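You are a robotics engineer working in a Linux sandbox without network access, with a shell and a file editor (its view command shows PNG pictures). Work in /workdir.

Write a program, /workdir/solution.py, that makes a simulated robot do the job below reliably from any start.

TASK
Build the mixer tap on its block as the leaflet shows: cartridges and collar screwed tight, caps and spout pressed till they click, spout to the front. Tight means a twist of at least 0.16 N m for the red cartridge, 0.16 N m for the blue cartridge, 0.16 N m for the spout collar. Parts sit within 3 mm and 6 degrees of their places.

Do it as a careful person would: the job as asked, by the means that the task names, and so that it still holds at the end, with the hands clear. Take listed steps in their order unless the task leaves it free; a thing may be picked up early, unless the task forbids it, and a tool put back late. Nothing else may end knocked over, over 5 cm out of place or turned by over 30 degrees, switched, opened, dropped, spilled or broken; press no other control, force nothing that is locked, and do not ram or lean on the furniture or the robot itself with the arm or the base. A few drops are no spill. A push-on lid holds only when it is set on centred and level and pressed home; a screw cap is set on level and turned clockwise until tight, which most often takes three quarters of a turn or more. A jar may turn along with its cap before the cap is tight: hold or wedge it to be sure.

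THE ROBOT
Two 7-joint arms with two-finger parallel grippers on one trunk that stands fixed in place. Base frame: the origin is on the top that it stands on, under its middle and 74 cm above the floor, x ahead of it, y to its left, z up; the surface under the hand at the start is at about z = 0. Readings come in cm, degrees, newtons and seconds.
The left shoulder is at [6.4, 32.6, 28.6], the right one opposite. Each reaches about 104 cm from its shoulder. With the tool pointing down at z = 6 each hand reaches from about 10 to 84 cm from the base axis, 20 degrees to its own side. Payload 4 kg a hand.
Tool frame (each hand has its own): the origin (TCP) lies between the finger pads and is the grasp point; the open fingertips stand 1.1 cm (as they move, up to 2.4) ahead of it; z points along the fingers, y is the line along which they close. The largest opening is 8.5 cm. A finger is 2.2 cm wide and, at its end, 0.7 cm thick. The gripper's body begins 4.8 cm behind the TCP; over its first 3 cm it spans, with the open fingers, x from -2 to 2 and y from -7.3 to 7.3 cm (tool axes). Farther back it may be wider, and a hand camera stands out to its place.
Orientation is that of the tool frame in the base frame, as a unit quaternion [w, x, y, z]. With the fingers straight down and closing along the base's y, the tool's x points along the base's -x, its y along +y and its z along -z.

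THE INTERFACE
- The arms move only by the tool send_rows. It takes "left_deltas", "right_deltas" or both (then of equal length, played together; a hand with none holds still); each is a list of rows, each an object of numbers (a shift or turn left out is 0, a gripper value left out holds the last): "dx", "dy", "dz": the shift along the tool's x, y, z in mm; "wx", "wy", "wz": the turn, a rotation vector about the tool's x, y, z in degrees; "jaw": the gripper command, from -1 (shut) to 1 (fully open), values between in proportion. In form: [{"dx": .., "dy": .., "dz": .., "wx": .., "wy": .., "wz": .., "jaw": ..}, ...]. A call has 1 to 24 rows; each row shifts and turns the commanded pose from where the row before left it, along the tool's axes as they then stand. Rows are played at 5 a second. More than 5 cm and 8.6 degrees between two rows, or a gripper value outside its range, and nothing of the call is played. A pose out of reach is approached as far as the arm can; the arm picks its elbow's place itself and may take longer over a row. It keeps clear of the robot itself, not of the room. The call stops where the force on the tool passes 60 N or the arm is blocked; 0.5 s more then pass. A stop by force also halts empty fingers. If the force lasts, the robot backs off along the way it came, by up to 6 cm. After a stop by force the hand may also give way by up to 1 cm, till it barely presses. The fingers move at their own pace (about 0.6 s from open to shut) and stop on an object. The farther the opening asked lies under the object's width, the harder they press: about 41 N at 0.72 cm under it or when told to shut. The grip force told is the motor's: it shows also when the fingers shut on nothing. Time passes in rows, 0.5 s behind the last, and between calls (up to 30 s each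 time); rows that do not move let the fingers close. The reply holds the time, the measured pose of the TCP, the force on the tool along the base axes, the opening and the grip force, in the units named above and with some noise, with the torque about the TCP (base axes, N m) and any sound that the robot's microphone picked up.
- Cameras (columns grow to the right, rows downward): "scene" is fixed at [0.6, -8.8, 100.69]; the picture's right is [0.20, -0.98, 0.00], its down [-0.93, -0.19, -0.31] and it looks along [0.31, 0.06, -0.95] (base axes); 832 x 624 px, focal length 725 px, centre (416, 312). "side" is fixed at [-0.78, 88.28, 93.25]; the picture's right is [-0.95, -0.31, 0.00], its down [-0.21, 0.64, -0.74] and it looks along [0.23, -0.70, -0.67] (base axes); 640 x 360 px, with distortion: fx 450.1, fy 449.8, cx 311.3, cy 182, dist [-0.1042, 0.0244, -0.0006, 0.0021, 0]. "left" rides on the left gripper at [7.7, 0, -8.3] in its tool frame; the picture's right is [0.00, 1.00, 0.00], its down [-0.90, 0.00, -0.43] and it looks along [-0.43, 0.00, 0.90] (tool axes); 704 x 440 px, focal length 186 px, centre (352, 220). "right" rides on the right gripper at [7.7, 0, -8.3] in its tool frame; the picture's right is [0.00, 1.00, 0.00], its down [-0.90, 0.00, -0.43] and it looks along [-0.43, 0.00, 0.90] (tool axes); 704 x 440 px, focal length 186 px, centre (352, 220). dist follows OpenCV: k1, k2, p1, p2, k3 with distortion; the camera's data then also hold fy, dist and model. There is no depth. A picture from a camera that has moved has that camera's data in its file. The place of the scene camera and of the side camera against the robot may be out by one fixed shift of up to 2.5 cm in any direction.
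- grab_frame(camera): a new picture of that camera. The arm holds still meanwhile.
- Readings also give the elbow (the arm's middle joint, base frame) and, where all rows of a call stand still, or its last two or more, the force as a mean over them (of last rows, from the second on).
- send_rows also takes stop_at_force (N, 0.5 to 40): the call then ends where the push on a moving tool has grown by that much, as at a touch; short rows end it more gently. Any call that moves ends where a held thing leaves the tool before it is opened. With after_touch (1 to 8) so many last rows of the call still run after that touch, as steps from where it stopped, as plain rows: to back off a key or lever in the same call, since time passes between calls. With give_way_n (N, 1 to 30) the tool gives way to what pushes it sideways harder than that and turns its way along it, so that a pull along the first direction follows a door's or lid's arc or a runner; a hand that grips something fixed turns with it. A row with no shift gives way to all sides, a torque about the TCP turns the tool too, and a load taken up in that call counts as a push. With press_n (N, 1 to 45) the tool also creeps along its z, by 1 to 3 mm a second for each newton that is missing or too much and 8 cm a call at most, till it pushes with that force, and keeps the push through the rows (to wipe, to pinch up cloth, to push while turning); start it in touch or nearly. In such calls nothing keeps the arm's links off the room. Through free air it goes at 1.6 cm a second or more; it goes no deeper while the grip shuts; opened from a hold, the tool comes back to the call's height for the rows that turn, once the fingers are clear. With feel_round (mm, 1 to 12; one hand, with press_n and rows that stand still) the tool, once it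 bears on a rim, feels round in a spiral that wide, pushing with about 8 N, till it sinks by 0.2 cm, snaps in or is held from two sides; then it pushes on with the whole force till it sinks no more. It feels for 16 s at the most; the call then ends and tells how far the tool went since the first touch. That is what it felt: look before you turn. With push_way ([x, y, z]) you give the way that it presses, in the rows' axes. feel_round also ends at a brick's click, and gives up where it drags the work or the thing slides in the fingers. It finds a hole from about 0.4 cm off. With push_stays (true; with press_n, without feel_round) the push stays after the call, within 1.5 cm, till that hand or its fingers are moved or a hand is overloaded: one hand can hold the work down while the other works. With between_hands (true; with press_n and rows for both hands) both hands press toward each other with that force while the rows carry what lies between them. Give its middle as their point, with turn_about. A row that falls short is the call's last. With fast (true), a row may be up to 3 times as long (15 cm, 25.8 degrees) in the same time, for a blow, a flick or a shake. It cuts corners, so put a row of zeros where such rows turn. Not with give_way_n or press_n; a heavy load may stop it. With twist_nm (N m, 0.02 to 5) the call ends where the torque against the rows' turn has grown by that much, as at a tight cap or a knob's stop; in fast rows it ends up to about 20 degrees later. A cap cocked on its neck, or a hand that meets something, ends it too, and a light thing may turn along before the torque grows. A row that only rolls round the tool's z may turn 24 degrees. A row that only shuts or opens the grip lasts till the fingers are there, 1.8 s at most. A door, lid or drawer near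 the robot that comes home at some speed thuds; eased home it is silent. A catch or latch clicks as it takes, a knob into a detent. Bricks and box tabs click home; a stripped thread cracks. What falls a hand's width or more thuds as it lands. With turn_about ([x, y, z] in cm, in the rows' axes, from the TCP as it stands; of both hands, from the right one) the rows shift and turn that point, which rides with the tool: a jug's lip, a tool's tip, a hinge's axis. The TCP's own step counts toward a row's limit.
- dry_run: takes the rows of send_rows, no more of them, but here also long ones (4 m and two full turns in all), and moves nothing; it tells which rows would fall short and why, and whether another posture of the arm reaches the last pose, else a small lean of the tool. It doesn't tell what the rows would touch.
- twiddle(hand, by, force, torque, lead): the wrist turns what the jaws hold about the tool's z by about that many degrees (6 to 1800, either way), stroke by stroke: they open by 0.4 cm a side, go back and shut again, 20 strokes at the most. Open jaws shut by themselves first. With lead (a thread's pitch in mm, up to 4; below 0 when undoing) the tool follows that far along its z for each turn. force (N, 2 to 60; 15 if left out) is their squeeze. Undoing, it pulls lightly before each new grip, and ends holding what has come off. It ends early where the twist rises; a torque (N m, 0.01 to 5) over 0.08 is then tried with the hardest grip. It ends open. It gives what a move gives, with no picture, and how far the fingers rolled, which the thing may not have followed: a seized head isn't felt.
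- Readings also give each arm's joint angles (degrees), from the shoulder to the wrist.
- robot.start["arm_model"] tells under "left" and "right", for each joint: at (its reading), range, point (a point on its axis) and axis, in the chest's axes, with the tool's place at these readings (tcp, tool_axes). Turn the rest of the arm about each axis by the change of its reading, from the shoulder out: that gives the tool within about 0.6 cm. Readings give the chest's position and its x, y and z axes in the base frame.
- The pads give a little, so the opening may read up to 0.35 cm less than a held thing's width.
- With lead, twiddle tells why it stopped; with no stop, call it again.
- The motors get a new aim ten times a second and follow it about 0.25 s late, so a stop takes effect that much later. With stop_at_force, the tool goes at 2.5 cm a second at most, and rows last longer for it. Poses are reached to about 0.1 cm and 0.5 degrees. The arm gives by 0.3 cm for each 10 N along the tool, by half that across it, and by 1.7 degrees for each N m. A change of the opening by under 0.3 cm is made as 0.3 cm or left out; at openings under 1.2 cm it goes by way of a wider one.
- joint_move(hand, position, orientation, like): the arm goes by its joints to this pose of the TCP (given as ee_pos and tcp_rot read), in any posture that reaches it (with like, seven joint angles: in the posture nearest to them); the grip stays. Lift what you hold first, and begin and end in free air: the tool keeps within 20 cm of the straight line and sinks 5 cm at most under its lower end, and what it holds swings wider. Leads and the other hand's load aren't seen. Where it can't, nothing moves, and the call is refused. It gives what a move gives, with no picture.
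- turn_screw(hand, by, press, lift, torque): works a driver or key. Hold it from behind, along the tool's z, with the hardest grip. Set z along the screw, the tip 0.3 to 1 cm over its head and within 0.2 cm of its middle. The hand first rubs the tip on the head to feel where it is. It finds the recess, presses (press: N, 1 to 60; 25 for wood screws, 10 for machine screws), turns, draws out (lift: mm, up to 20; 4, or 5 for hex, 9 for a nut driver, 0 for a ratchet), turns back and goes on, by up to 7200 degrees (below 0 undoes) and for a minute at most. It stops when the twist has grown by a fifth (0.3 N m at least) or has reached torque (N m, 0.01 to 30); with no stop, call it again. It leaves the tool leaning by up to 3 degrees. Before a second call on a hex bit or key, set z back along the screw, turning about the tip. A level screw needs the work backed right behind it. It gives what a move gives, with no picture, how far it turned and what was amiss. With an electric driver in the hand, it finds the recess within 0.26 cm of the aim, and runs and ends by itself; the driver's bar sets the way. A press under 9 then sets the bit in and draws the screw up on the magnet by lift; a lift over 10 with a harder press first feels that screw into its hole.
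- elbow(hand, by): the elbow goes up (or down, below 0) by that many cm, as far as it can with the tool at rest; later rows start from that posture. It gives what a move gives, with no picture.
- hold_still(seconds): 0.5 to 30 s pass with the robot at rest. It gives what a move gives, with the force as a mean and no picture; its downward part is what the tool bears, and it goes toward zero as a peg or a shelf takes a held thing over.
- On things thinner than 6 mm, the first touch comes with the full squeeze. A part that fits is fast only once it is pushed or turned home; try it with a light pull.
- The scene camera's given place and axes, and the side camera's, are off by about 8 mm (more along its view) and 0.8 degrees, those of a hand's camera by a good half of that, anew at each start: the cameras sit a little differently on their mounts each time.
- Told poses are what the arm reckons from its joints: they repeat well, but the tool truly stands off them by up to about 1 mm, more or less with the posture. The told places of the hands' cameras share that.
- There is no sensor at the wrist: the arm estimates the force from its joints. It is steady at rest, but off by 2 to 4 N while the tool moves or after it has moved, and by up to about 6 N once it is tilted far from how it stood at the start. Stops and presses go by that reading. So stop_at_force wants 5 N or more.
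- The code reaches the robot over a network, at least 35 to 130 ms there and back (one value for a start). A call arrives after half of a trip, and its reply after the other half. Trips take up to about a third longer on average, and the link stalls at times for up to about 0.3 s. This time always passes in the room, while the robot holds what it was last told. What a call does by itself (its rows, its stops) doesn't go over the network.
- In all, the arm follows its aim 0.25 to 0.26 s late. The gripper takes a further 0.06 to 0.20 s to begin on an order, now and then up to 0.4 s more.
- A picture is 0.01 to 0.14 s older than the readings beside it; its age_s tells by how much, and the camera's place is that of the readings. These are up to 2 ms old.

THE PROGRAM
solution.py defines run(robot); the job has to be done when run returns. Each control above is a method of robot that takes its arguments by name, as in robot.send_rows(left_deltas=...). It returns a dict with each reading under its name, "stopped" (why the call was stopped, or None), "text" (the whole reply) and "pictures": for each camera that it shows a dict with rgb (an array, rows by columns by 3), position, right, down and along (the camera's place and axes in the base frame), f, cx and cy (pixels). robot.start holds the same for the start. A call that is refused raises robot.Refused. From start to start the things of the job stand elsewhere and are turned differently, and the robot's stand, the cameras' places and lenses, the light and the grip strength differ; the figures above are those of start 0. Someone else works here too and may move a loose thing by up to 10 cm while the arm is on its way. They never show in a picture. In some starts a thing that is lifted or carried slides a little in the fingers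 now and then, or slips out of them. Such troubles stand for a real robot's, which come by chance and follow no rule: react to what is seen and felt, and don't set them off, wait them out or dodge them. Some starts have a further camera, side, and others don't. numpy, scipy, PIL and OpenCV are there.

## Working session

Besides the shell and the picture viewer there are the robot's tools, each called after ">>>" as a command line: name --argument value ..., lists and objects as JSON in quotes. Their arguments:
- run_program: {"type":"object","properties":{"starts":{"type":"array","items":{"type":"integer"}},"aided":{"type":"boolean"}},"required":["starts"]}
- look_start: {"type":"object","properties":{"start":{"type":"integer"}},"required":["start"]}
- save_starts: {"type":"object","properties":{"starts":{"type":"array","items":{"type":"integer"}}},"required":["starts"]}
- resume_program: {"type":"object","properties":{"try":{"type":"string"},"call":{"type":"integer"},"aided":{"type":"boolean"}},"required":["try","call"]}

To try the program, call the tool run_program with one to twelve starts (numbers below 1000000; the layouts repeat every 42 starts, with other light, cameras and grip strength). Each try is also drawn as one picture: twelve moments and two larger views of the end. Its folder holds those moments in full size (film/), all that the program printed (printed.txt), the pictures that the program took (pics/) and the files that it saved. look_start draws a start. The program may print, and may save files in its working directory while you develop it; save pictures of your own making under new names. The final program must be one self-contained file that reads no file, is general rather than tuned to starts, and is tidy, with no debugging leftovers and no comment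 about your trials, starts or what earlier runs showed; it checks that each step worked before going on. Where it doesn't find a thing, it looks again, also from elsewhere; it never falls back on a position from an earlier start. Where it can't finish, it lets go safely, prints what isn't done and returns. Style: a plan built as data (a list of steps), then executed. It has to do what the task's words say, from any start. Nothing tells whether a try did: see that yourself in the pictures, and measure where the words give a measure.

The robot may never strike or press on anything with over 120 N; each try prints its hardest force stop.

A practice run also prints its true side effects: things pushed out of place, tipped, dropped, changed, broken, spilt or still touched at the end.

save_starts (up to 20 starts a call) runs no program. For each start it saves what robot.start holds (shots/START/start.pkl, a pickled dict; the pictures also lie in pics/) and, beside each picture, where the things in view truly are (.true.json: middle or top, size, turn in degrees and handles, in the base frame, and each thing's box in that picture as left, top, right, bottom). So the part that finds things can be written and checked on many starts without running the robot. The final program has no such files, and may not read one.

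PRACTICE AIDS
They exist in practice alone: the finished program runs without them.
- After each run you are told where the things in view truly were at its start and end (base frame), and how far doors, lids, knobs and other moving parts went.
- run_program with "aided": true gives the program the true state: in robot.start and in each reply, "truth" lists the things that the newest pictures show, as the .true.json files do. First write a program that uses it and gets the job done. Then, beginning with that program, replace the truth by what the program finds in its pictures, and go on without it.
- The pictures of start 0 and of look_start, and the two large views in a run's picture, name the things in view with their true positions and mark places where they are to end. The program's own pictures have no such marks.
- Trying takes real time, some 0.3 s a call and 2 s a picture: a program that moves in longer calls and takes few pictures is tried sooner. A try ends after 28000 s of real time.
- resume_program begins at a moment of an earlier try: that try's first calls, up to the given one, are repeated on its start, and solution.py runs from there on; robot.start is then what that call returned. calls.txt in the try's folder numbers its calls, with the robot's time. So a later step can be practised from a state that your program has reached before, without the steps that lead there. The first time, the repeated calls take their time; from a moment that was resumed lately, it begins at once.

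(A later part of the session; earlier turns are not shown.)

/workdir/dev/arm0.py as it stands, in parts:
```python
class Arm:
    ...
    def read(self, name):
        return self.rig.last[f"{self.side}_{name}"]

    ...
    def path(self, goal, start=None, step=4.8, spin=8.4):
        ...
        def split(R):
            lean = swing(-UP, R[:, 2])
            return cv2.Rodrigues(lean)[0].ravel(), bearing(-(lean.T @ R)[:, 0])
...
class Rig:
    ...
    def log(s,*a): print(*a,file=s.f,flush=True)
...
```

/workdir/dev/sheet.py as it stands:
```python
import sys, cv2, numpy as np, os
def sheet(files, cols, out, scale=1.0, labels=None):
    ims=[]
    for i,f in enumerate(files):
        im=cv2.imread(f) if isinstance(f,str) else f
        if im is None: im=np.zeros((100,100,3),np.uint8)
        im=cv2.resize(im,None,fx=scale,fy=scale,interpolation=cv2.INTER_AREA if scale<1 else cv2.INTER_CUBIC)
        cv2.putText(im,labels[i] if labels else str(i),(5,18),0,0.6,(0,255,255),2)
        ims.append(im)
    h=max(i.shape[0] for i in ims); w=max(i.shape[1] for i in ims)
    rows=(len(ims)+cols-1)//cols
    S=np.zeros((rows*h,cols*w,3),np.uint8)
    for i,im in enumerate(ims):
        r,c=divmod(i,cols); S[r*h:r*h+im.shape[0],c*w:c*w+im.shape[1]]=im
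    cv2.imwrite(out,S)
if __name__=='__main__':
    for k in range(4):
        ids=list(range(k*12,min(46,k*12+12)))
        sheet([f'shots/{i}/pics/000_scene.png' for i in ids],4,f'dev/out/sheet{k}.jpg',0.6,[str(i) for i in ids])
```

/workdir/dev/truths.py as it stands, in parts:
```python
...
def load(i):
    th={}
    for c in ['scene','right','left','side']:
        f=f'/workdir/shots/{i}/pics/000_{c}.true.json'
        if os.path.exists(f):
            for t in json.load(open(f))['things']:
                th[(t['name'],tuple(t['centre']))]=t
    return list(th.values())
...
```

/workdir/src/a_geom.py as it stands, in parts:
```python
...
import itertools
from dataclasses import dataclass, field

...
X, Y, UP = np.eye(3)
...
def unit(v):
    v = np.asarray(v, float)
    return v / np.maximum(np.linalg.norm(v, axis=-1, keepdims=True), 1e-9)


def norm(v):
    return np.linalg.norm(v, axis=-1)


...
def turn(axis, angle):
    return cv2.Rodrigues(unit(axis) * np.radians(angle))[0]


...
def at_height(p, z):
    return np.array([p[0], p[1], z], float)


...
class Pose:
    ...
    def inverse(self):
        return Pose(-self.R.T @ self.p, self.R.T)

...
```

View /workdir/dev/out/a.jpg

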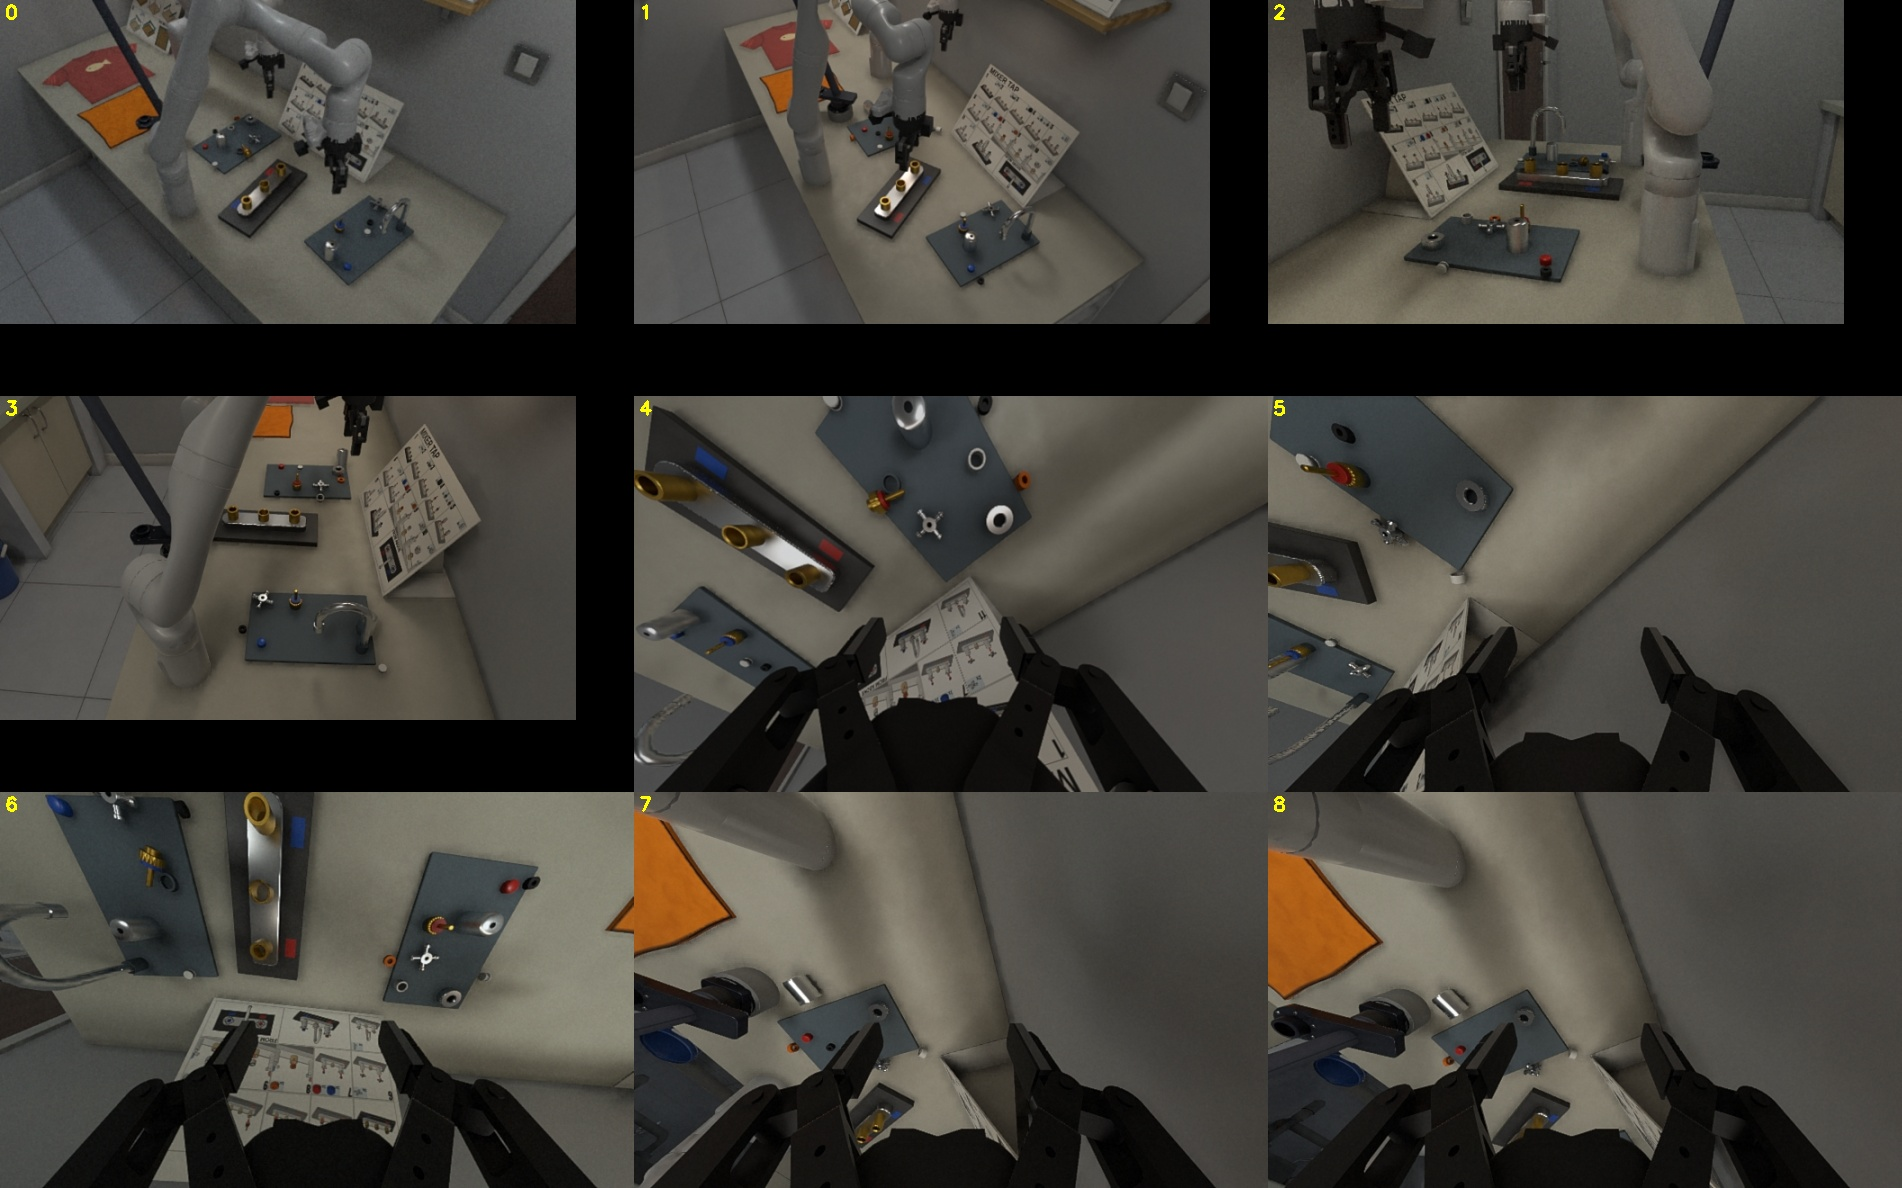

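```bash
cd /workdir && cat > dev/ortho.py <<'EOF'
import pickle, numpy as np, cv2, sys
sys.path.insert(0,'/workdir/dev')
from sheet import sheet
def project(c,P):
    d=P-c['position']; w=d@c['along']; a=(d@c['right'])/np.maximum(w,1e-3); b=(d@c['down'])/np.maximum(w,1e-3)
    ok=w>1
    if 'dist' in c:
        k1,k2,p1,p2,k3=c['dist']; r=a*a+b*b; ok&=r<1.5; s=1+k1*r+k2*r*r+k3*r**3
        a,b=a*s+2*p1*a*b+p2*(r+2*a*a),b*s+p1*(r+2*b*b)+2*p2*a*b
    u=c['cx']+c['f']*a-.5; v=c['cy']+c.get('fy',c['f'])*b-.5
    return np.where(ok,u,-9),np.where(ok,v,-9)
def ortho(c,z=0,x=(-20,100),y=(-90,80),res=0.5):
    xs=np.arange(x[1],x[0],-res); ys=np.arange(y[1],y[0],-res)
    P=np.stack(np.broadcast_arrays(xs[:,None],ys[None,:],z),-1).astype(float)
    u,v=project(c,P)
    return cv2.remap(c['rgb'][...,::-1].copy(),u.astype('f'),v.astype('f'),cv2.INTER_LINEAR)
if __name__=='__main__':
    ims=[];lab=[]
    for i in [0,3,6,8,10,14,28,35,9,45]:
        s=pickle.load(open(f'shots/{i}/start.pkl','rb'))
        for c in ('scene','left','right'):
            ims.append(ortho(s['pictures'][c])); lab.append(f'{i}{c[0]}')
    sheet(ims,6,'dev/out/a.jpg',1.0,lab)
    for i in list(range(46))+[78]:
        s=pickle.load(open(f'shots/{i}/start.pkl','rb'))
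        print(i,np.round(s['pictures']['scene']['position']).astype(int),'dist' in s['pictures']['scene'],np.round(s['pictures']['side']['position']).astype(int) if 'side' in s['pictures'] else None,end=' | ')
EOF
python3 dev/ortho.py;  cut -c1-330 runs/006_start35/log.txt | sed 's/F \[.*\] o / o /' | grep -v pic | sed -n '2p;5p'
```

```text
0 [  1  -9 101] False [-1 88 93] | 1 [ -3  -3 101] False [20 69 60] | 2 [  3 -13 101] False [ 30 -84  66] | 3 [ 29  -8 103] False [  27 -121  104] | 4 [  3   0 101] False [   9 -104   92] | 5 [  6   5 107] False [ -47 -114  122] | 6 [ 10  18 109] False [20 99 38] | 7 [ -7   8 104] False [ 30 -60  87] | 8 [16 81 37] False [-25  87  86] | 9 [ -8   9 104] False [ 7 64 85] | 10 [ -7   0 107] False [ 23 -69  74] | 11 [-14   4 104] False [22 70 83] | 12 [-11   2 101] False [ 16 -67  77] | 13 [ -5  -3 106] False [ 20 -78  71] | 14 [-25  -9 136] False [-14 -68  92] | 15 [ -3   0 104] False [  38 -111   90] | 16 [  0  -6 101] False [-29 -59 117] | 17 [  8   7 107] False [ 27 -79  68] | 18 [-5  0 98] False [  4 -77  72] | 19 [  2  -3 105] False [  4 -84  61] | 20 [  3   3 103] False [ 38 -78  63] | 21 [  4   8 107] False [  7 -95  42] | 22 [  0   2 101] False [ 44 -77  65] | 23 [  1   2 104] False [ 10 -65  79] | 24 [-5  4 99] False [ 18 -80  64] | 25 [  0  -3 107] False [ 12 -78  78] | 26 [-5 13 99] False [-38 -72 103] | 27 [ -9   4 107] False [-41 -74 106] | 28 [-19  82 105] False [ -8  11 108] | 29 [  4 -11 103] False [  18 -101   99] | 30 [  0   6 100] False [27 62 63] | 31 [ -2  -1 101] False [ 45 -96 104] | 32 [  7  -6 103] False [-22 -72 112] | 33 [-4  3 99] False [ 18 -77  64] | 34 [ -4  -3 102] False [ 17 -80  69] | 35 [ 49  -9 109] False [  63 -115  104] | 36 [ -2   1 102] False [ 48 -66  79] | 37 [  4   2 105] False [-27 -80 105] |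 38 [  1  10 105] False [-41  84  91] | 39 [  3  -1 105] False [ -1 -91  52] | 40 [-8 -3 97] False [ 33  63 113] | 41 [ -1   3 102] False [ 12 -79  67] | 42 [  2   6 101] False [  41 -100   88] | 43 [ -4   2 100] False [18 68 61] | 44 [ 8 14 97] False [-22 -69 115] | 45 [ 35 -55 102] False [-30  -8  70] | 78 [ 15   1 106] False [ -4 -86  37] | 2 l joint [25.28 55.98 42.  ] can [-50.    -1.84   0.    87.59   0.    94.25  -0.  ] t 3.7 stopped (left hand): the arm was blocked (forearm on something outside); the commanded pose is now the measured one [35.69, 25.94, 26.45]  o 8.52 0.1 q [-99.8, -23.9, -87.5, 109.7, -23.4, 73.5, -100.6]
6 l move [30. 42. 31.] err [  5.13 -15.63  -4.73] 117.5 can [  14.43    3.07    0.    112.12    1.7    66.38 -132.21] t 13.8 stopped in row 2 (left hand): the arm was blocked (forearm on something outside); the commanded pose is now the measured one [35.13, 26.37, 26.27]  o 8.52 0.1 q [-98.5
```

View /workdir/dev/out/a.jpg

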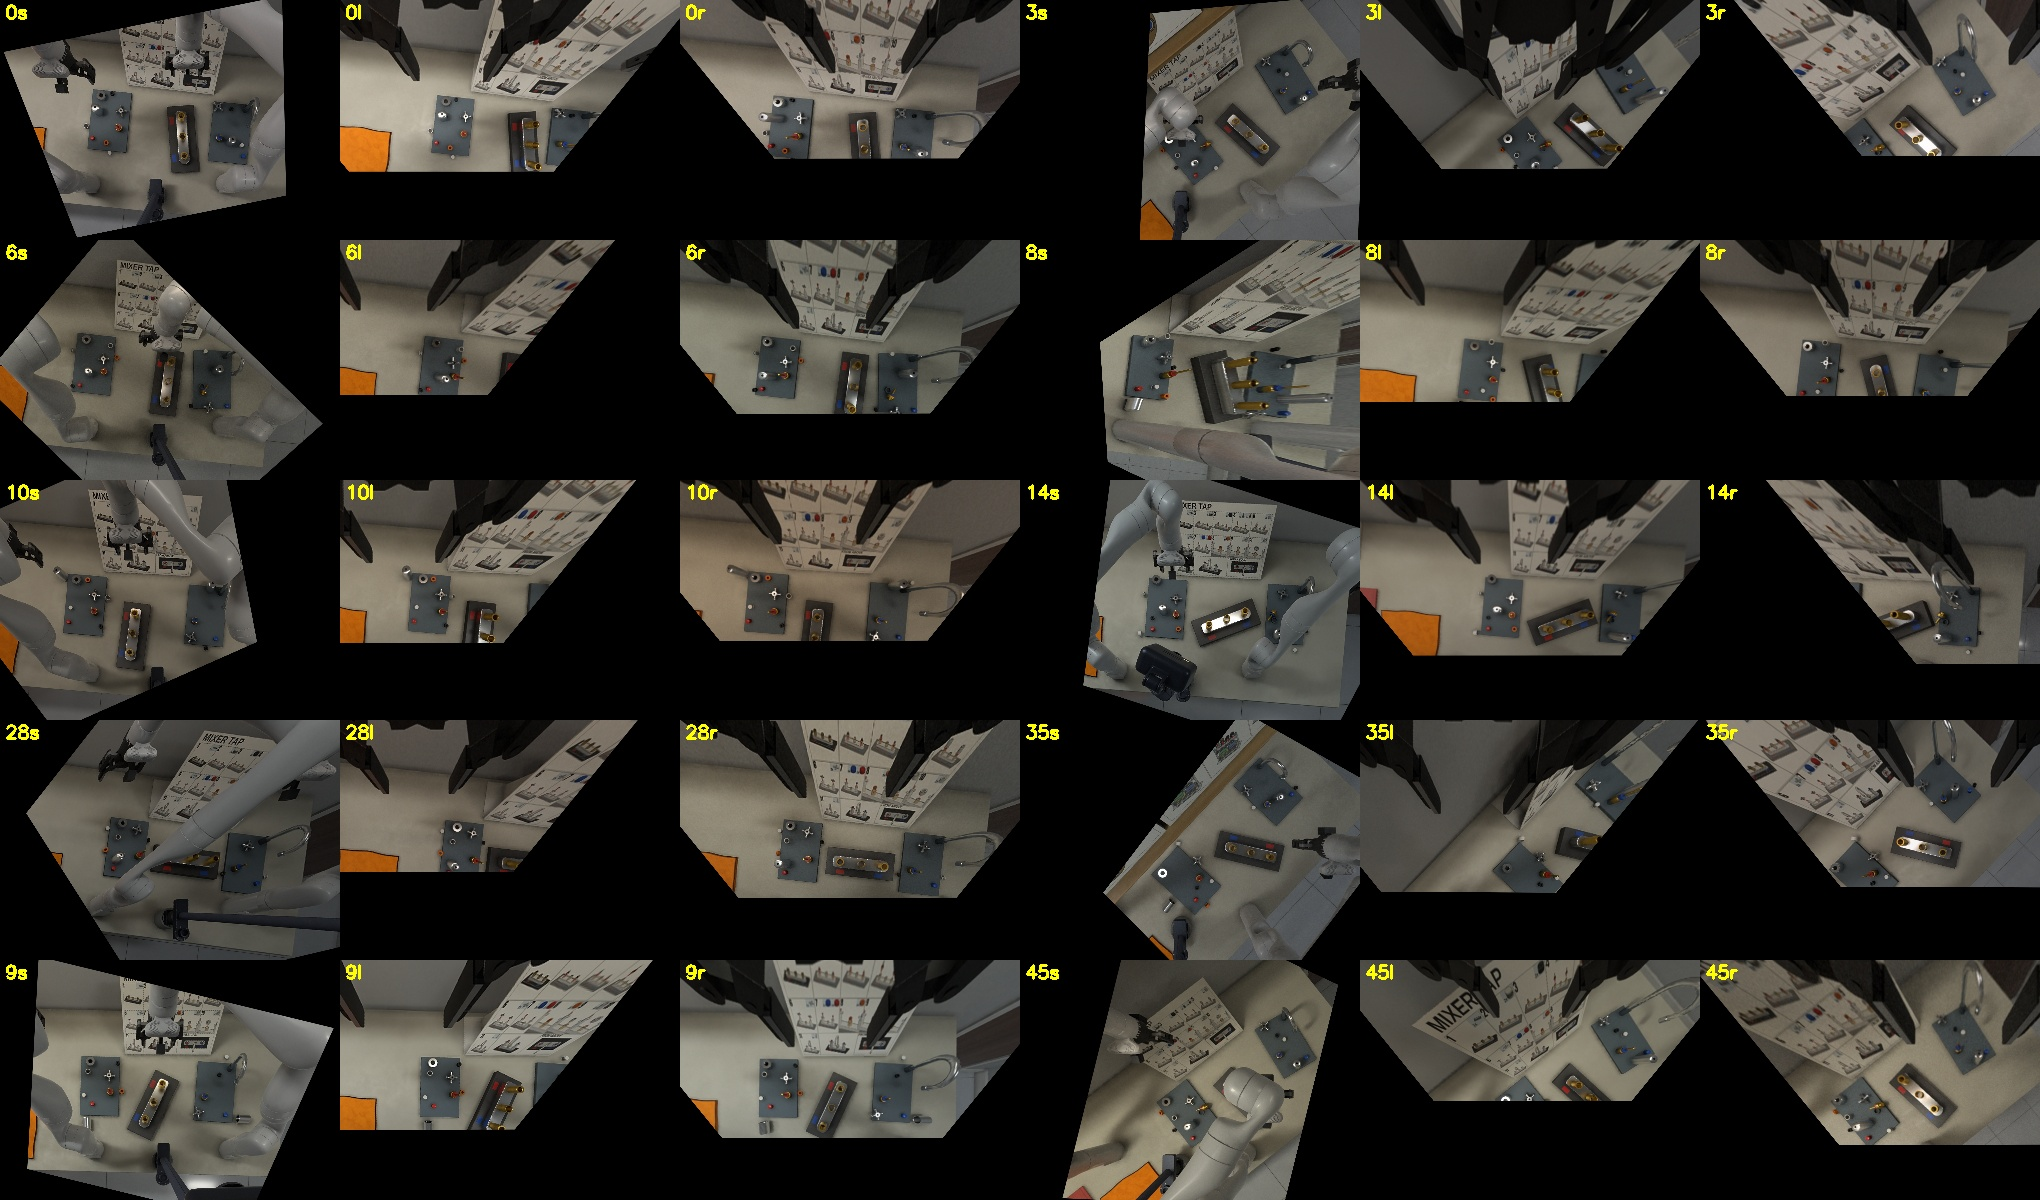

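```bash
cd /workdir && cat > dev/wall0.py <<'EOF'
import pickle, numpy as np, cv2, sys, time
sys.path.insert(0,'/workdir/dev')
from ortho import *
from scipy import ndimage
def find_wall(pics):
    th=np.arange(-70,70.1,1.0); ds=np.arange(25,95,0.5); ss=np.arange(-110,110,1.0)
    n=np.stack([np.cos(np.radians(th)),np.sin(np.radians(th)),0*th],-1); t=np.stack([-n[:,1],n[:,0],0*th],-1)
    total=np.zeros((len(th),len(ds)))
    each={}
    for name,c in pics.items():
        g=np.log(cv2.GaussianBlur(c['rgb'].astype('f').mean(2),(0,0),1.0)+8)
        xs=np.arange(-70,150,.5); ys=np.arange(-130,130,.5)
        P=np.stack(np.broadcast_arrays(xs[:,None],ys[None,:],0.),-1)
        u,v=project(c,P)
        o=cv2.remap(g,u.astype('f'),v.astype('f'),cv2.INTER_LINEAR,borderMode=cv2.BORDER_CONSTANT,borderValue=np.nan)
        o=cv2.GaussianBlur(o,(5,5),1.0)
        gx,gy=np.gradient(o); m=np.hypot(gx,gy)
        ok=np.isfinite(m)&(m>0.02)&(ndimage.minimum_filter(np.nan_to_num(o),7)>np.log(30))
        i,j=np.nonzero(ok); a=np.degrees(np.arctan2(-gy[i,j],-gx[i,j]))
        w=np.minimum(m[i,j],0.05)/0.05
        H=np.zeros_like(total)
        for k,tt in enumerate(th):
            s=np.abs((a-tt+180)%360-180)<10
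            d=xs[i[s]]*n[k,0]+ys[j[s]]*n[k,1]
            H[k]=np.histogram(d,np.r_[ds,95]-.25,weights=w[s])[0]*.5
        each[name]=H
        total+=ndimage.maximum_filter1d(H,3 if name in('left','right') else 9,axis=1)*(1 if name in('left','right') else .5)
    k,l=np.unravel_index(np.argmax(total),total.shape)
    best=total[k,l]; T=total.copy(); T[max(0,k-8):k+9,max(0,l-12):l+13]=0
    k2,l2=np.unravel_index(np.argmax(T),T.shape)
    return th[k],ds[l],best,(th[k2],ds[l2],T.max())
if __name__=='__main__':
  from truths import load
  out={}
  for i in list(range(46))+[78]:
    s=pickle.load(open(f'shots/{i}/start.pkl','rb')); t0=time.time()
    r=find_wall(s['pictures']); out[i]=r[:2]
    n=np.array([np.cos(np.radians(r[0])),np.sin(np.radians(r[0]))])
    T=load(i); far=[r[1]-np.array(t['centre'][:2])@n for t in T if t['name']=='spout collar']
    print(i,r[0],r[1],round(r[2]),np.round(r[3]),np.round(far),end=' | ')
  pickle.dump(out,open('dev/walls.pkl','wb')); print(time.time()-t0)
EOF
python3 dev/wall0.py; python3 -c "
import sys; sys.path.insert(0,'dev')
from sheet import *
sheet(['shots/35/pics/000_scene.png','shots/3/pics/000_scene.png','shots/45/pics/000_scene.png','shots/28/pics/000_scene.png'],2,'dev/out/a.jpg',1.0)"
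```

```text
0 -5.0 63.5 127 [ -6.  72. 120.] [18.] | 1 3.0 71.5 119 [-40.  33. 104.] [27.] | 2 -2.0 69.5 145 [ -4.  60. 126.] [25.] | 3 -45.0 37.5 108 [-45.  52. 107.] [20.] | 4 -4.0 25.0 133 [  0.  72. 132.] [-20.] | 5 -4.0 74.0 129 [ -3.  66. 121.] [26.] | 6 44.0 52.5 150 [-7. 70. 94.] [-6.] | 7 -5.0 61.5 131 [ -4.  70. 129.] [18.] | 8 -7.0 61.5 116 [-10.  54.  96.] [18.] | 9 -1.0 73.0 136 [ 0. 51. 95.] [26.] | 10 -5.0 72.5 142 [-5. 52. 95.] [26.] | 11 -3.0 69.5 142 [ -4.  61. 127.] [26.] | 12 -4.0 74.5 115 [-5. 53. 80.] [25.] | 13 4.0 70.0 135 [  2.  60. 121.] [26.] | 14 -5.0 71.5 90 [-4. 50. 79.] [24.] | 15 -3.0 72.0 154 [ -3.  64. 114.] [26.] | 16 -5.0 71.5 148 [-5. 52. 76.] [24.] | 17 -6.0 70.5 130 [ -8.  62. 128.] [25.] | 18 -3.0 70.5 105 [-6. 56. 95.] [26.] | 19 -1.0 62.0 150 [  0.  70. 118.] [17.] | 20 -2.0 70.5 174 [  0.  50. 108.] [26.] | 21 7.0 72.0 158 [ 1. 65. 72.] [26.] | 22 5.0 68.0 147 [  4.  59. 140.] [26.] | 23 -1.0 71.5 146 [ -3.  61. 135.] [27.] | 24 5.0 74.5 127 [  6.  66. 118.] [26.] | 25 5.0 70.0 143 [  4.  63. 132.] [23.] | 26 -7.0 71.5 120 [ -7.  61. 110.] [27.] | 27 -1.0 70.0 174 [-8. 60. 78.] [26.] | 28 42.0 44.0 143 [-7. 69. 99.] [-6.] | 29 2.0 64.5 152 [  2.  73. 123.] [17.] | 30 3.0 63.0 109 [  4.  72. 104.] [17.] | 31 5.0 70.0 162 [  4.  62. 118.] [27.] | 32 -4.0 63.0 148 [ -3.  71. 122.] [17.] | 33 3.0 71.0 155 [  2.  62. 134.] [27.] | 34 -1.0 69.5 138 [ -1.  62. 136.] [26.] | 35 45.0 52.0 127 [ 45.  32. 118.] [27.] | 36 3.0 63.5 164 [ -2.  57. 131.] [] | 37 -1.0 64.5 148 [  0.  73. 145.] [17.] | 38 -5.0 61.0 124 [-10.  54. 106.] [18.] | 39 -6.0 71.0 132 [-11.  64.  85.] [27.] | 40 6.0 63.5 134 [-40.  35. 109.] [19.] | 41 4.0 64.0 134 [ -2.  57. 121.] [18.] | 42 -5.0 64.0 122 [ -6.  70. 106.] [19.] | 43 4.0 72.5 135 [  3.  52. 101.] [27.]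 | 44 -1.0 70.0 139 [ -5.  60. 101.] [25.] | 45 -45.0 38.5 132 [-41.  46. 111.] [21.] | 78 3.0 71.0 143 [  3.  61. 103.] [26.] | 0.4596524238586426
```

View /workdir/dev/out/a.jpg

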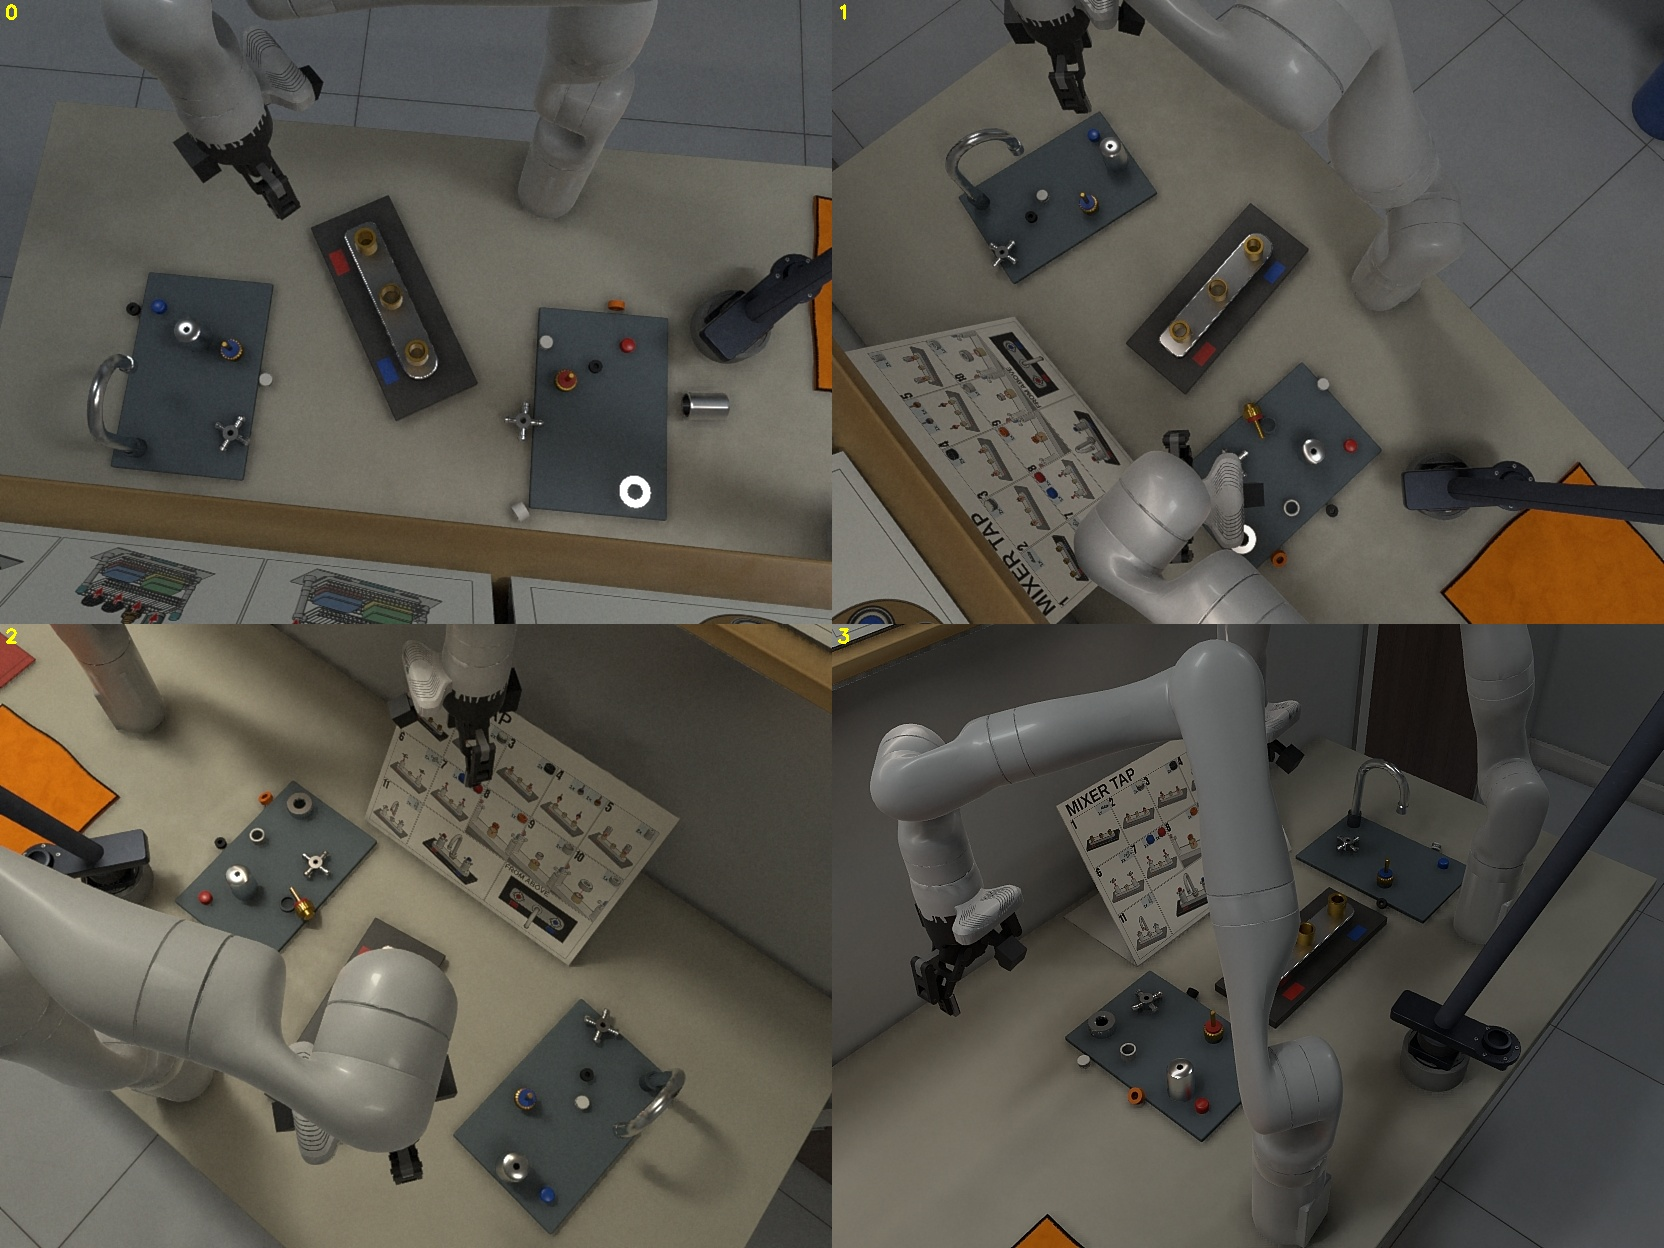

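```bash
cd /workdir && cat > src/b_vision.py <<'EOF'


# ----------------------------------------------------------------------------------------------
# Pictures, and the outlines that shapes make in them
# ----------------------------------------------------------------------------------------------

def sample(image, uv):
    """Interpolated image values at the pixel positions uv[..., 2]; zero outside the image."""
    flat = np.asarray(uv, np.float32).reshape(-1, 2)
    count = len(flat)
    flat = np.pad(flat, ((0, -count % 512 or 512 * (count == 0)), (0, 0))).reshape(-1, 512, 2)
    values = cv2.remap(image, flat, None, cv2.INTER_LINEAR, borderMode=cv2.BORDER_CONSTANT, borderValue=0)
    return values.reshape(-1, *image.shape[2:])[:count].reshape(*np.shape(uv)[:-1], *image.shape[2:])


class View:
    """One picture with its camera. A hand camera's view also knows its tool and where the fingers are."""

    def __init__(self, picture, tool=None, opening=None, mount=None):
        self.rgb = np.asarray(picture["rgb"], np.uint8)[..., :3]
        axes = np.column_stack([picture[k] for k in ("right", "down", "along")]).astype(float)
        self.told = Pose(np.array(picture["position"], float), Rotation.from_matrix(axes).as_matrix())
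        self.focal = np.array([picture["f"], picture.get("fy", picture["f"])], float)
        self.centre = np.array([picture["cx"], picture["cy"]], float) - 0.5
        self.dist = picture.get("dist")
        self.tool, self.opening = tool, opening
        self.remount(mount)
        self.free = np.ones(self.rgb.shape[:2], np.uint8)
        self.free[:2] = self.free[-2:] = self.free[:, :2] = self.free[:, -2:] = 0
        if tool is not None:
            for corners in hand_boxes(opening):
                self.hide(tool(corners), 3)
        self._edges = None

    def remount(self, mount):
        self.pose = self.told @ mount if mount else self.told
        self.eye = self.pose.p

    def hide(self, points, margin=1):
        """Marks the convex hull of the points as covering whatever lies behind it."""
        hull = cv2.convexHull(np.clip(self.project(points), -2000, 3000).round().astype(np.int32))
        cv2.fillConvexPoly(self.free, hull, 0)
        cv2.polylines(self.free, [hull], True, 0, 2 * margin - 1)

    def project(self, points):
        local = (np.asarray(points, float) - self.eye) @ self.pose.R
        ab = local[..., :2] / np.maximum(local[..., 2:], 1e-2)
        if self.dist is not None:
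            k1, k2, p1, p2, k3 = self.dist
            a, b = np.clip(ab[..., 0], -1.3, 1.3), np.clip(ab[..., 1], -1.3, 1.3)
            r = a * a + b * b
            s = 1 + r * (k1 + r * (k2 + r * k3))
            ab = np.stack([a * s + 2 * p1 * a * b + p2 * (r + 2 * a * a), b * s + 2 * p2 * a * b + p1 * (r + 2 * b * b)], -1)
        return ab * self.focal + self.centre

    def sees(self, points):
        return sample(self.free, self.project(points)) > 0

    def tone(self):
        """Log colour, so that contrast does not depend on the brightness."""
        return np.log(self.rgb.astype(np.float32) + 14)

    def colour(self, points):
        return sample(self.rgb, self.project(points)).astype(float)

    @property
    def edges(self):
        """Per pixel: the edge's doubled direction as cosine and sine, near 1 on the crest of any clear edge,
        and the same scaled by the contrast."""
        if self._edges is None:
            tone = cv2.GaussianBlur(self.tone(), (0, 0), 0.7)
            gx, gy = (cv2.Scharr(tone, cv2.CV_32F, *order, scale=1 / 32) for order in ((1, 0), (0, 1)))
            xx, yy, xy = (cv2.transform(a * b, np.ones((1, 3)) / 3) for a, b in ((gx, gx), (gy, gy), (gx, gy)))
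            power = xx + yy
            floor = 5 * np.median(power[::4, ::4]) + 0.012 ** 2
            crest = cv2.dilate(power, np.ones((3, 3), np.uint8)) + floor
            self._edges = np.dstack([(xx - yy) / crest, 2 * xy / crest, xx - yy, 2 * xy])
        return self._edges * self.free[..., None] if False else self._edges


@dataclass
class Tube:
    """A round piece of a shape, along the z axis of its frame. Its rims name the ends that show as edges."""
    radius: float
    low: float
    high: float
    bore: float = 0.0
    rims: str = "low high"
    frame: Pose = field(default_factory=lambda: Pose(np.zeros(3), np.eye(3)))

    def outline(self, eyes, spacing):
        """Points and tangents of the rims and of the two side lines, for each eye."""
        points, tangents = [], []
        for end in self.rims.split():
            for r in filter(None, (self.radius, self.bore)):
                a = np.linspace(0, 2 * np.pi, max(8, int(2 * np.pi * r / spacing)), endpoint=False)
                ring = np.stack([r * np.cos(a), r * np.sin(a), np.full_like(a, getattr(self, end))], -1)
                points.append(np.broadcast_to(ring, (len(eyes), *ring.shape)))
                tangents.append(np.broadcast_to(np.stack([-np.sin(a), np.cos(a), 0 * a], -1), points[-1].shape))
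        local = self.frame.inverse()(eyes)
        spread = np.arccos(np.clip(self.radius / np.maximum(norm(local[:, :2]), 1e-6), 0, 1))
        count = max(1, int((self.high - self.low) / spacing))
        z = self.low + (np.arange(count) + 0.5) / count * (self.high - self.low)
        for side in (-1, 1):
            a = (np.arctan2(local[:, 1], local[:, 0]) + side * spread)[:, None]
            points.append(np.stack(np.broadcast_arrays(self.radius * np.cos(a), self.radius * np.sin(a), z), -1))
            tangents.append(np.broadcast_to(UP, points[-1].shape))
        return self.frame(np.concatenate(points, 1)), np.concatenate(tangents, 1) @ self.frame.R.T

    def blocks(self, points, eyes, skin=0.02):
        """Whether the sight lines from the points to the eyes pass through the tube."""
        back = self.frame.inverse()
        p = back(points)
        d = back(eyes) - p
        dz = np.where(np.abs(d[..., 2]) < 1e-6, 1e-6, d[..., 2])
        ta, tb = (self.low + skin - p[..., 2]) / dz, (self.high - skin - p[..., 2]) / dz
        t0, t1 = np.maximum(np.minimum(ta, tb), 0), np.minimum(np.maximum(ta, tb), 1)
        a = d[..., 0] ** 2 + d[..., 1] ** 2 + 1e-9
        b = p[..., 0] * d[..., 0] + p[..., 1] * d[..., 1]
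        c = p[..., 0] ** 2 + p[..., 1] ** 2
        nearest, first, last = (c + t * (2 * b + a * t) for t in (np.minimum(np.maximum(-b / a, t0), t1), t0, t1))
        hit = (t1 > t0) & (nearest < (self.radius - skin) ** 2)
        return hit & (np.maximum(first, last) > (self.bore + skin) ** 2) if self.bore else hit


@dataclass
class Slab:
    """A box whose top face gives its outline."""
    half: tuple
    low: float
    high: float
    frame: Pose = field(default_factory=lambda: Pose(np.zeros(3), np.eye(3)))

    def outline(self, eyes, spacing):
        points, tangents = [], []
        for k, side in itertools.product((0, 1), (-1, 1)):
            along = np.arange(0.3 - self.half[k], self.half[k] - 0.29, 3 * spacing)
            line = np.outer(along, np.eye(3)[k]) + side * self.half[1 - k] * np.eye(3)[1 - k]
            facing = side * self.frame.inverse()(eyes)[:, 1 - k] > self.half[1 - k]
            points.append(line + np.where(facing, self.low, self.high)[:, None, None] * UP)
            tangents.append(np.broadcast_to(np.eye(3)[k], points[-1].shape))
        return self.frame(np.concatenate(points, 1)), np.concatenate(tangents, 1) @ self.frame.R.T

    def blocks(self, points, eyes, skin=0.03):
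        back = self.frame.inverse()
        p = back(points)
        d = back(eyes) - p
        d = np.where(np.abs(d) < 1e-6, 1e-6, d)
        ta = (np.array([-self.half[0], -self.half[1], self.low]) + skin - p) / d
        tb = (np.array([self.half[0], self.half[1], self.high]) - skin - p) / d
        return (np.minimum(np.maximum(ta, tb).min(-1), 1) > np.maximum(np.minimum(ta, tb).max(-1), 0)) & (self.high > self.low)


def placed(pieces, pose):
    return [replace(piece, frame=pose @ piece.frame) for piece in pieces]


def outlines(pieces, view, places, turns, spacing=0.2, screens=()):
    """The outline of a shape for many poses at once: its points in space, the image normals, and which are seen."""
    eyes = np.einsum("hi,hij->hj", view.eye - places, turns)
    points, tangents = (np.concatenate(x, 1) for x in zip(*(piece.outline(eyes, spacing) for piece in pieces)))
    seen = np.ones(points.shape[:2], bool)
    for piece in pieces:
        seen &= ~piece.blocks(points, eyes[:, None])
    points, tangents = points @ turns.transpose(0, 2, 1) + places[:, None], tangents @ turns.transpose(0, 2, 1)
    for piece in screens:
        seen &= ~piece.blocks(points, view.eye)
    uv = view.project(points)
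    step = (view.project(points + 0.01 * tangents) - uv) * 100
    weight = seen * norm(step) * norm(points - view.eye) / view.focal[0]
    return points, uv, unit(step[..., ::-1] * [1, -1]), np.minimum(weight, 1.0)


def doubled(normals):
    return np.stack([normals[..., 0] ** 2 - normals[..., 1] ** 2, 2 * normals[..., 0] * normals[..., 1]], -1)


def outline(pieces, pose, view, spacing=0.15, screens=()):
    """The seen outline of a shape in one pose."""
    points, uv, normals, weight = (a[0] for a in outlines(pieces, view, pose.p[None], pose.R[None], spacing, screens))
    keep = (weight > 0.05) & (sample(view.free, uv) > 0)
    return points[keep], uv[keep], normals[keep], weight[keep]


def agreement(pieces, pose, views, screens=(), spacing=0.15):
    """How well the outline lies on edges of the pictures, from about 0 to 1."""
    total = count = 0.0
    for view in views:
        _, uv, normals, weight = outline(pieces, pose, view, spacing, screens)
        total += weight @ (sample(view.edges, uv)[:, :2] * doubled(normals)).sum(-1)
        count += weight.sum()
    return total / (count + 3.0)


def edge_offsets(view, uv, normals, reach):
    """For each outline point: how far along its normal the best edge lies, in pixels, and how clear that is."""
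    steps = np.arange(-reach - 0.5, reach + 0.6, 0.5)
    found = sample(view.edges, uv[:, None] + steps[:, None] * normals[:, None])
    clear, power = ((found[..., k:k + 2] * doubled(normals)[:, None]).sum(-1) for k in (0, 2))
    power = np.sqrt(np.maximum(power, 0))
    crest = (power[:, 1:-1] >= power[:, :-2]) & (power[:, 1:-1] > power[:, 2:])
    merit = crest * np.maximum(clear[:, 1:-1], 0) * np.sqrt(power[:, 1:-1]) * np.exp(-(steps[1:-1] / reach) ** 2)
    i, k = np.arange(len(uv)), merit.argmax(1) + 1
    before, at, after = power[i, k - 1], power[i, k], power[i, k + 1]
    shift = 0.25 * (after - before) / np.maximum(2 * at - before - after, 1e-6)
    return steps[k] + np.clip(shift, -0.25, 0.25), np.where(merit[i, k - 1] > 0, np.clip(clear[i, k], 0, 1), 0)


def motion_rows(view, points, uv, normals, pivot):
    """Pixels moved along the normals for each cm of shift and each radian of turn about the pivot."""
    slope = np.stack([((view.project(points + 0.01 * e) - uv) * normals).sum(-1) * 100 for e in np.eye(3)], -1)
    return np.hstack([slope, np.cross(points - pivot, slope)])


def refine(pieces, pose, views, freedom, screens=(), reaches=(2.5, 2, 1.5, 1.5, 1, 1), spacing=0.15):
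    """Moves a shape onto the nearest edges. The freedom tells how far it may plausibly shift (cm) and turn (degrees)
    along the base's axes, or lists such ways as rows."""
    ways = np.array(freedom, float)
    ways = (np.diag(ways) if ways.ndim == 1 else ways) * [1, 1, 1, *[np.pi / 180] * 3]
    gone = np.zeros(len(ways))
    for reach in reaches:
        rows, offsets, weights = [], [], []
        for view in views:
            points, uv, normals, weight = outline(pieces, pose, view, spacing, screens)
            offset, clear = edge_offsets(view, uv, normals, reach)
            rows.append(motion_rows(view, points, uv, normals, pose.p) @ ways.T)
            offsets.append(offset)
            weights.append(weight * clear)
        A, b, weight = np.vstack(rows), np.concatenate(offsets), np.concatenate(weights)
        step = np.zeros(len(ways))
        for softness in (reach, 0.5 * reach, 0.4 * reach):
            w = weight / (1 + ((b - A @ step) / softness) ** 2)
            step = np.linalg.solve((A.T * w) @ A + np.eye(len(ways)), (A.T * w) @ b - gone)
        gone += step
        move = step @ ways
        pose = Pose(pose.p + move[:3], cv2.Rodrigues(move[3:])[0] @ pose.R)
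    return pose


def scan(pieces, views, places, turns, shifts, screens=(), spacing=0.2):
    """The agreement for every pose (place and turn) moved by every shift."""
    total, count = np.zeros((len(turns), len(shifts))), np.full((len(turns), 1), 3.0)
    for view in views:
        _, uv, normals, weight = outlines(pieces, view, places, turns, spacing, screens)
        weight = weight * (sample(view.free, uv) > 0)
        if not weight.any():
            continue
        middle = places.mean(0)
        moves = view.project(middle + shifts) - view.project(middle)
        pad = np.minimum(np.ceil(np.abs(moves).max(0)), 200).astype(int) + 1
        low = np.floor(uv[weight > 0].min(0)).astype(int)
        size = np.ceil(uv[weight > 0].max(0)).astype(int) - low + 2
        shift = np.float32([[1, 0, pad[0] - low[0]], [0, 1, pad[1] - low[1]]])
        patch = cv2.warpAffine(view.edges[..., :2] * view.free[..., None], shift, tuple(size + 2 * pad), flags=cv2.INTER_NEAREST)
        for h in np.flatnonzero(weight.any(1)):
            keep = weight[h] > 0
            cells = np.round(uv[h, keep] - low).astype(int)
            stencil = np.zeros((size[1], size[0], 2), np.float32)
            np.add.at(stencil, (cells[:, 1], cells[:, 0]), doubled(normals[h, keep]) * weight[h, keep, None])
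            total[h] += sample(cv2.matchTemplate(patch, stencil, cv2.TM_CCORR), moves + pad)
        count += weight.sum(1, keepdims=True)
    return total / count


def grid(reach, step):
    a = np.arange(-reach, reach + step / 2, step)
    points = np.stack(np.broadcast_arrays(a[:, None], a, 0.0), -1).reshape(-1, 3)
    return points[norm(points) <= reach + 1e-6]


def tip_reach(opening):
    """How far the fingertips stand ahead of the TCP; the fingers swing on links."""
    return np.sqrt(5.7 ** 2 - (opening / 2 - 0.5) ** 2) - 3.25


def hand_boxes(opening):
    """Corners of convex pieces that cover the fingers and the palm, in the tool's frame."""
    half, tip = opening / 2, tip_reach(opening)
    pieces = [list(itertools.product((-2.0, 2.0), (-3.8, 3.8), (-4.8, -8.0))), list(itertools.product((-3.6, 3.6), (-2.0, 2.0), (-6.0, -8.0)))]
    for side in (-1, 1):
        pieces.append(list(itertools.product((-1.1, 1.1), (side * half, side * (half + 0.8)), (tip, tip - 3.8))))
        pieces.append(list(itertools.product((-1.95, 1.95), (side * (half + 0.1), side * (half + 3.2)), (tip - 3.8, tip - 5.5)))
                      + list(itertools.product((-1.95, 1.95), (side * 0.6, side * (half / 2 + 5.2)), (-7.5,))))
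    return [np.array(piece) for piece in pieces]
EOF
sed -i 's/from dataclasses import dataclass, field/from dataclasses import dataclass, field, replace/' src/a_geom.py
sed -i 's/return self._edges \* self.free\[..., None\] if False else self._edges/return self._edges/' src/b_vision.py
cat > dev/base.py <<'EOF'
import os, sys, json, pickle, time, glob
os.environ['OPENBLAS_NUM_THREADS']='1'
sys.path.insert(0,'/workdir/dev')
for _f in sorted(glob.glob('/workdir/src/*.py')):
    exec(compile(open(_f).read(),_f,'exec'))
from sheet import sheet
np.set_printoptions(precision=2,suppress=True,linewidth=200)
def load_views(run,pick=lambda d:True,mounts={}):
    out=[]
    for d in pickle.load(open(f'/workdir/runs/{run}/views.pkl','rb')):
        if not pick(d): continue
        d=dict(d); d['rgb']=cv2.imread(f"/workdir/runs/{run}/pics/{d['file']}")[...,::-1].copy()
        v=View(d,Pose(*d['tool']) if 'tool' in d else None,d.get('opening'),mounts.get(d['cam'])); v.meta={k:x for k,x in d.items() if k!='rgb'}; out.append(v)
    return out
def draw(view,items,centre=None,half=60,zoom=4,gain=1.0,mask=True):
    im=np.clip(view.rgb[...,::-1].astype('f')*gain,0,255).astype(np.uint8)
    if mask: im[...,1][(view.free==0)&(cv2.dilate(view.free,np.ones((3,3)))>0)]=160
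    c=np.round(view.project(centre)).astype(int) if centre is not None else np.array(im.shape[1::-1])//2
    hw=(half,half) if np.isscalar(half) else half
    o=c-hw
    M=np.float32([[zoom,0,-(o[0]-.5)*zoom-.5],[0,zoom,-(o[1]-.5)*zoom-.5]])
    im=cv2.warpAffine(im,M,(int(2*hw[0]*zoom),int(2*hw[1]*zoom)),flags=cv2.INTER_CUBIC)
    for k,(pieces,pose,*rest) in enumerate(items):
        _,uv,_,_=outline(pieces,pose,view,0.2,*rest)
        for p in uv@M[:,:2].T+M[:,2]:
            cv2.circle(im,(int(p[0]*8),int(p[1]*8)),7,[(0,255,0),(255,0,255),(0,255,255)][k%3],-1,cv2.LINE_AA,3)
    return im
def tru(run): return json.load(open(f'/workdir/runs/{run}/truth.json'))
EOF
cat > dev/t1.py <<'EOF'
exec(open('/workdir/dev/base.py').read())
def at(x,y=0): return Pose(np.array([x,y,0.]),np.eye(3))
def body(L=9.5,ro=1.6,ri=1.1,zs=7.2,rm=1.6,rmi=1.3,zm=6.6,deck=4.2,plate=2.0):
    return [Tube(ro,deck,zs,ri,'high',at(-L)),Tube(ro,deck,zs,ri,'high',at(L)),Tube(rm,deck,zm,rmi,'high'),Slab((16,6.5),0,plate)]
run='006_start0'; V=load_views(run,lambda d:d['tag']=='calib' and d['cam']=='right')
b=[t for t in tru(run) if t['name']=='mixer body'][0]
P=Pose(at_height(b['centre'],0),turn(UP,b['yaw']))
ims=[]
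for v in V[:4]:
    Q=refine(body(),P,[v],[1,1,1,1,1,1],reaches=(6,5,4,3,2,2))
    print(Q.p,agreement(body(),Q,[v]))
    ims.append(draw(v,[(body(),Q)],Q([0,0,5]),(240,130),2))
sheet(ims,2,'dev/out/a.jpg')
EOF
python3 dev/t1.py
```

```text
[ 27.39 -11.76   0.08] 0.48570044137151025
[ 27.13 -11.8    0.12] 0.5102447672768683
[ 27.26 -12.33   0.06] 0.4830536391445554
[ 27.49 -12.26   0.1 ] 0.5245623161641031
```

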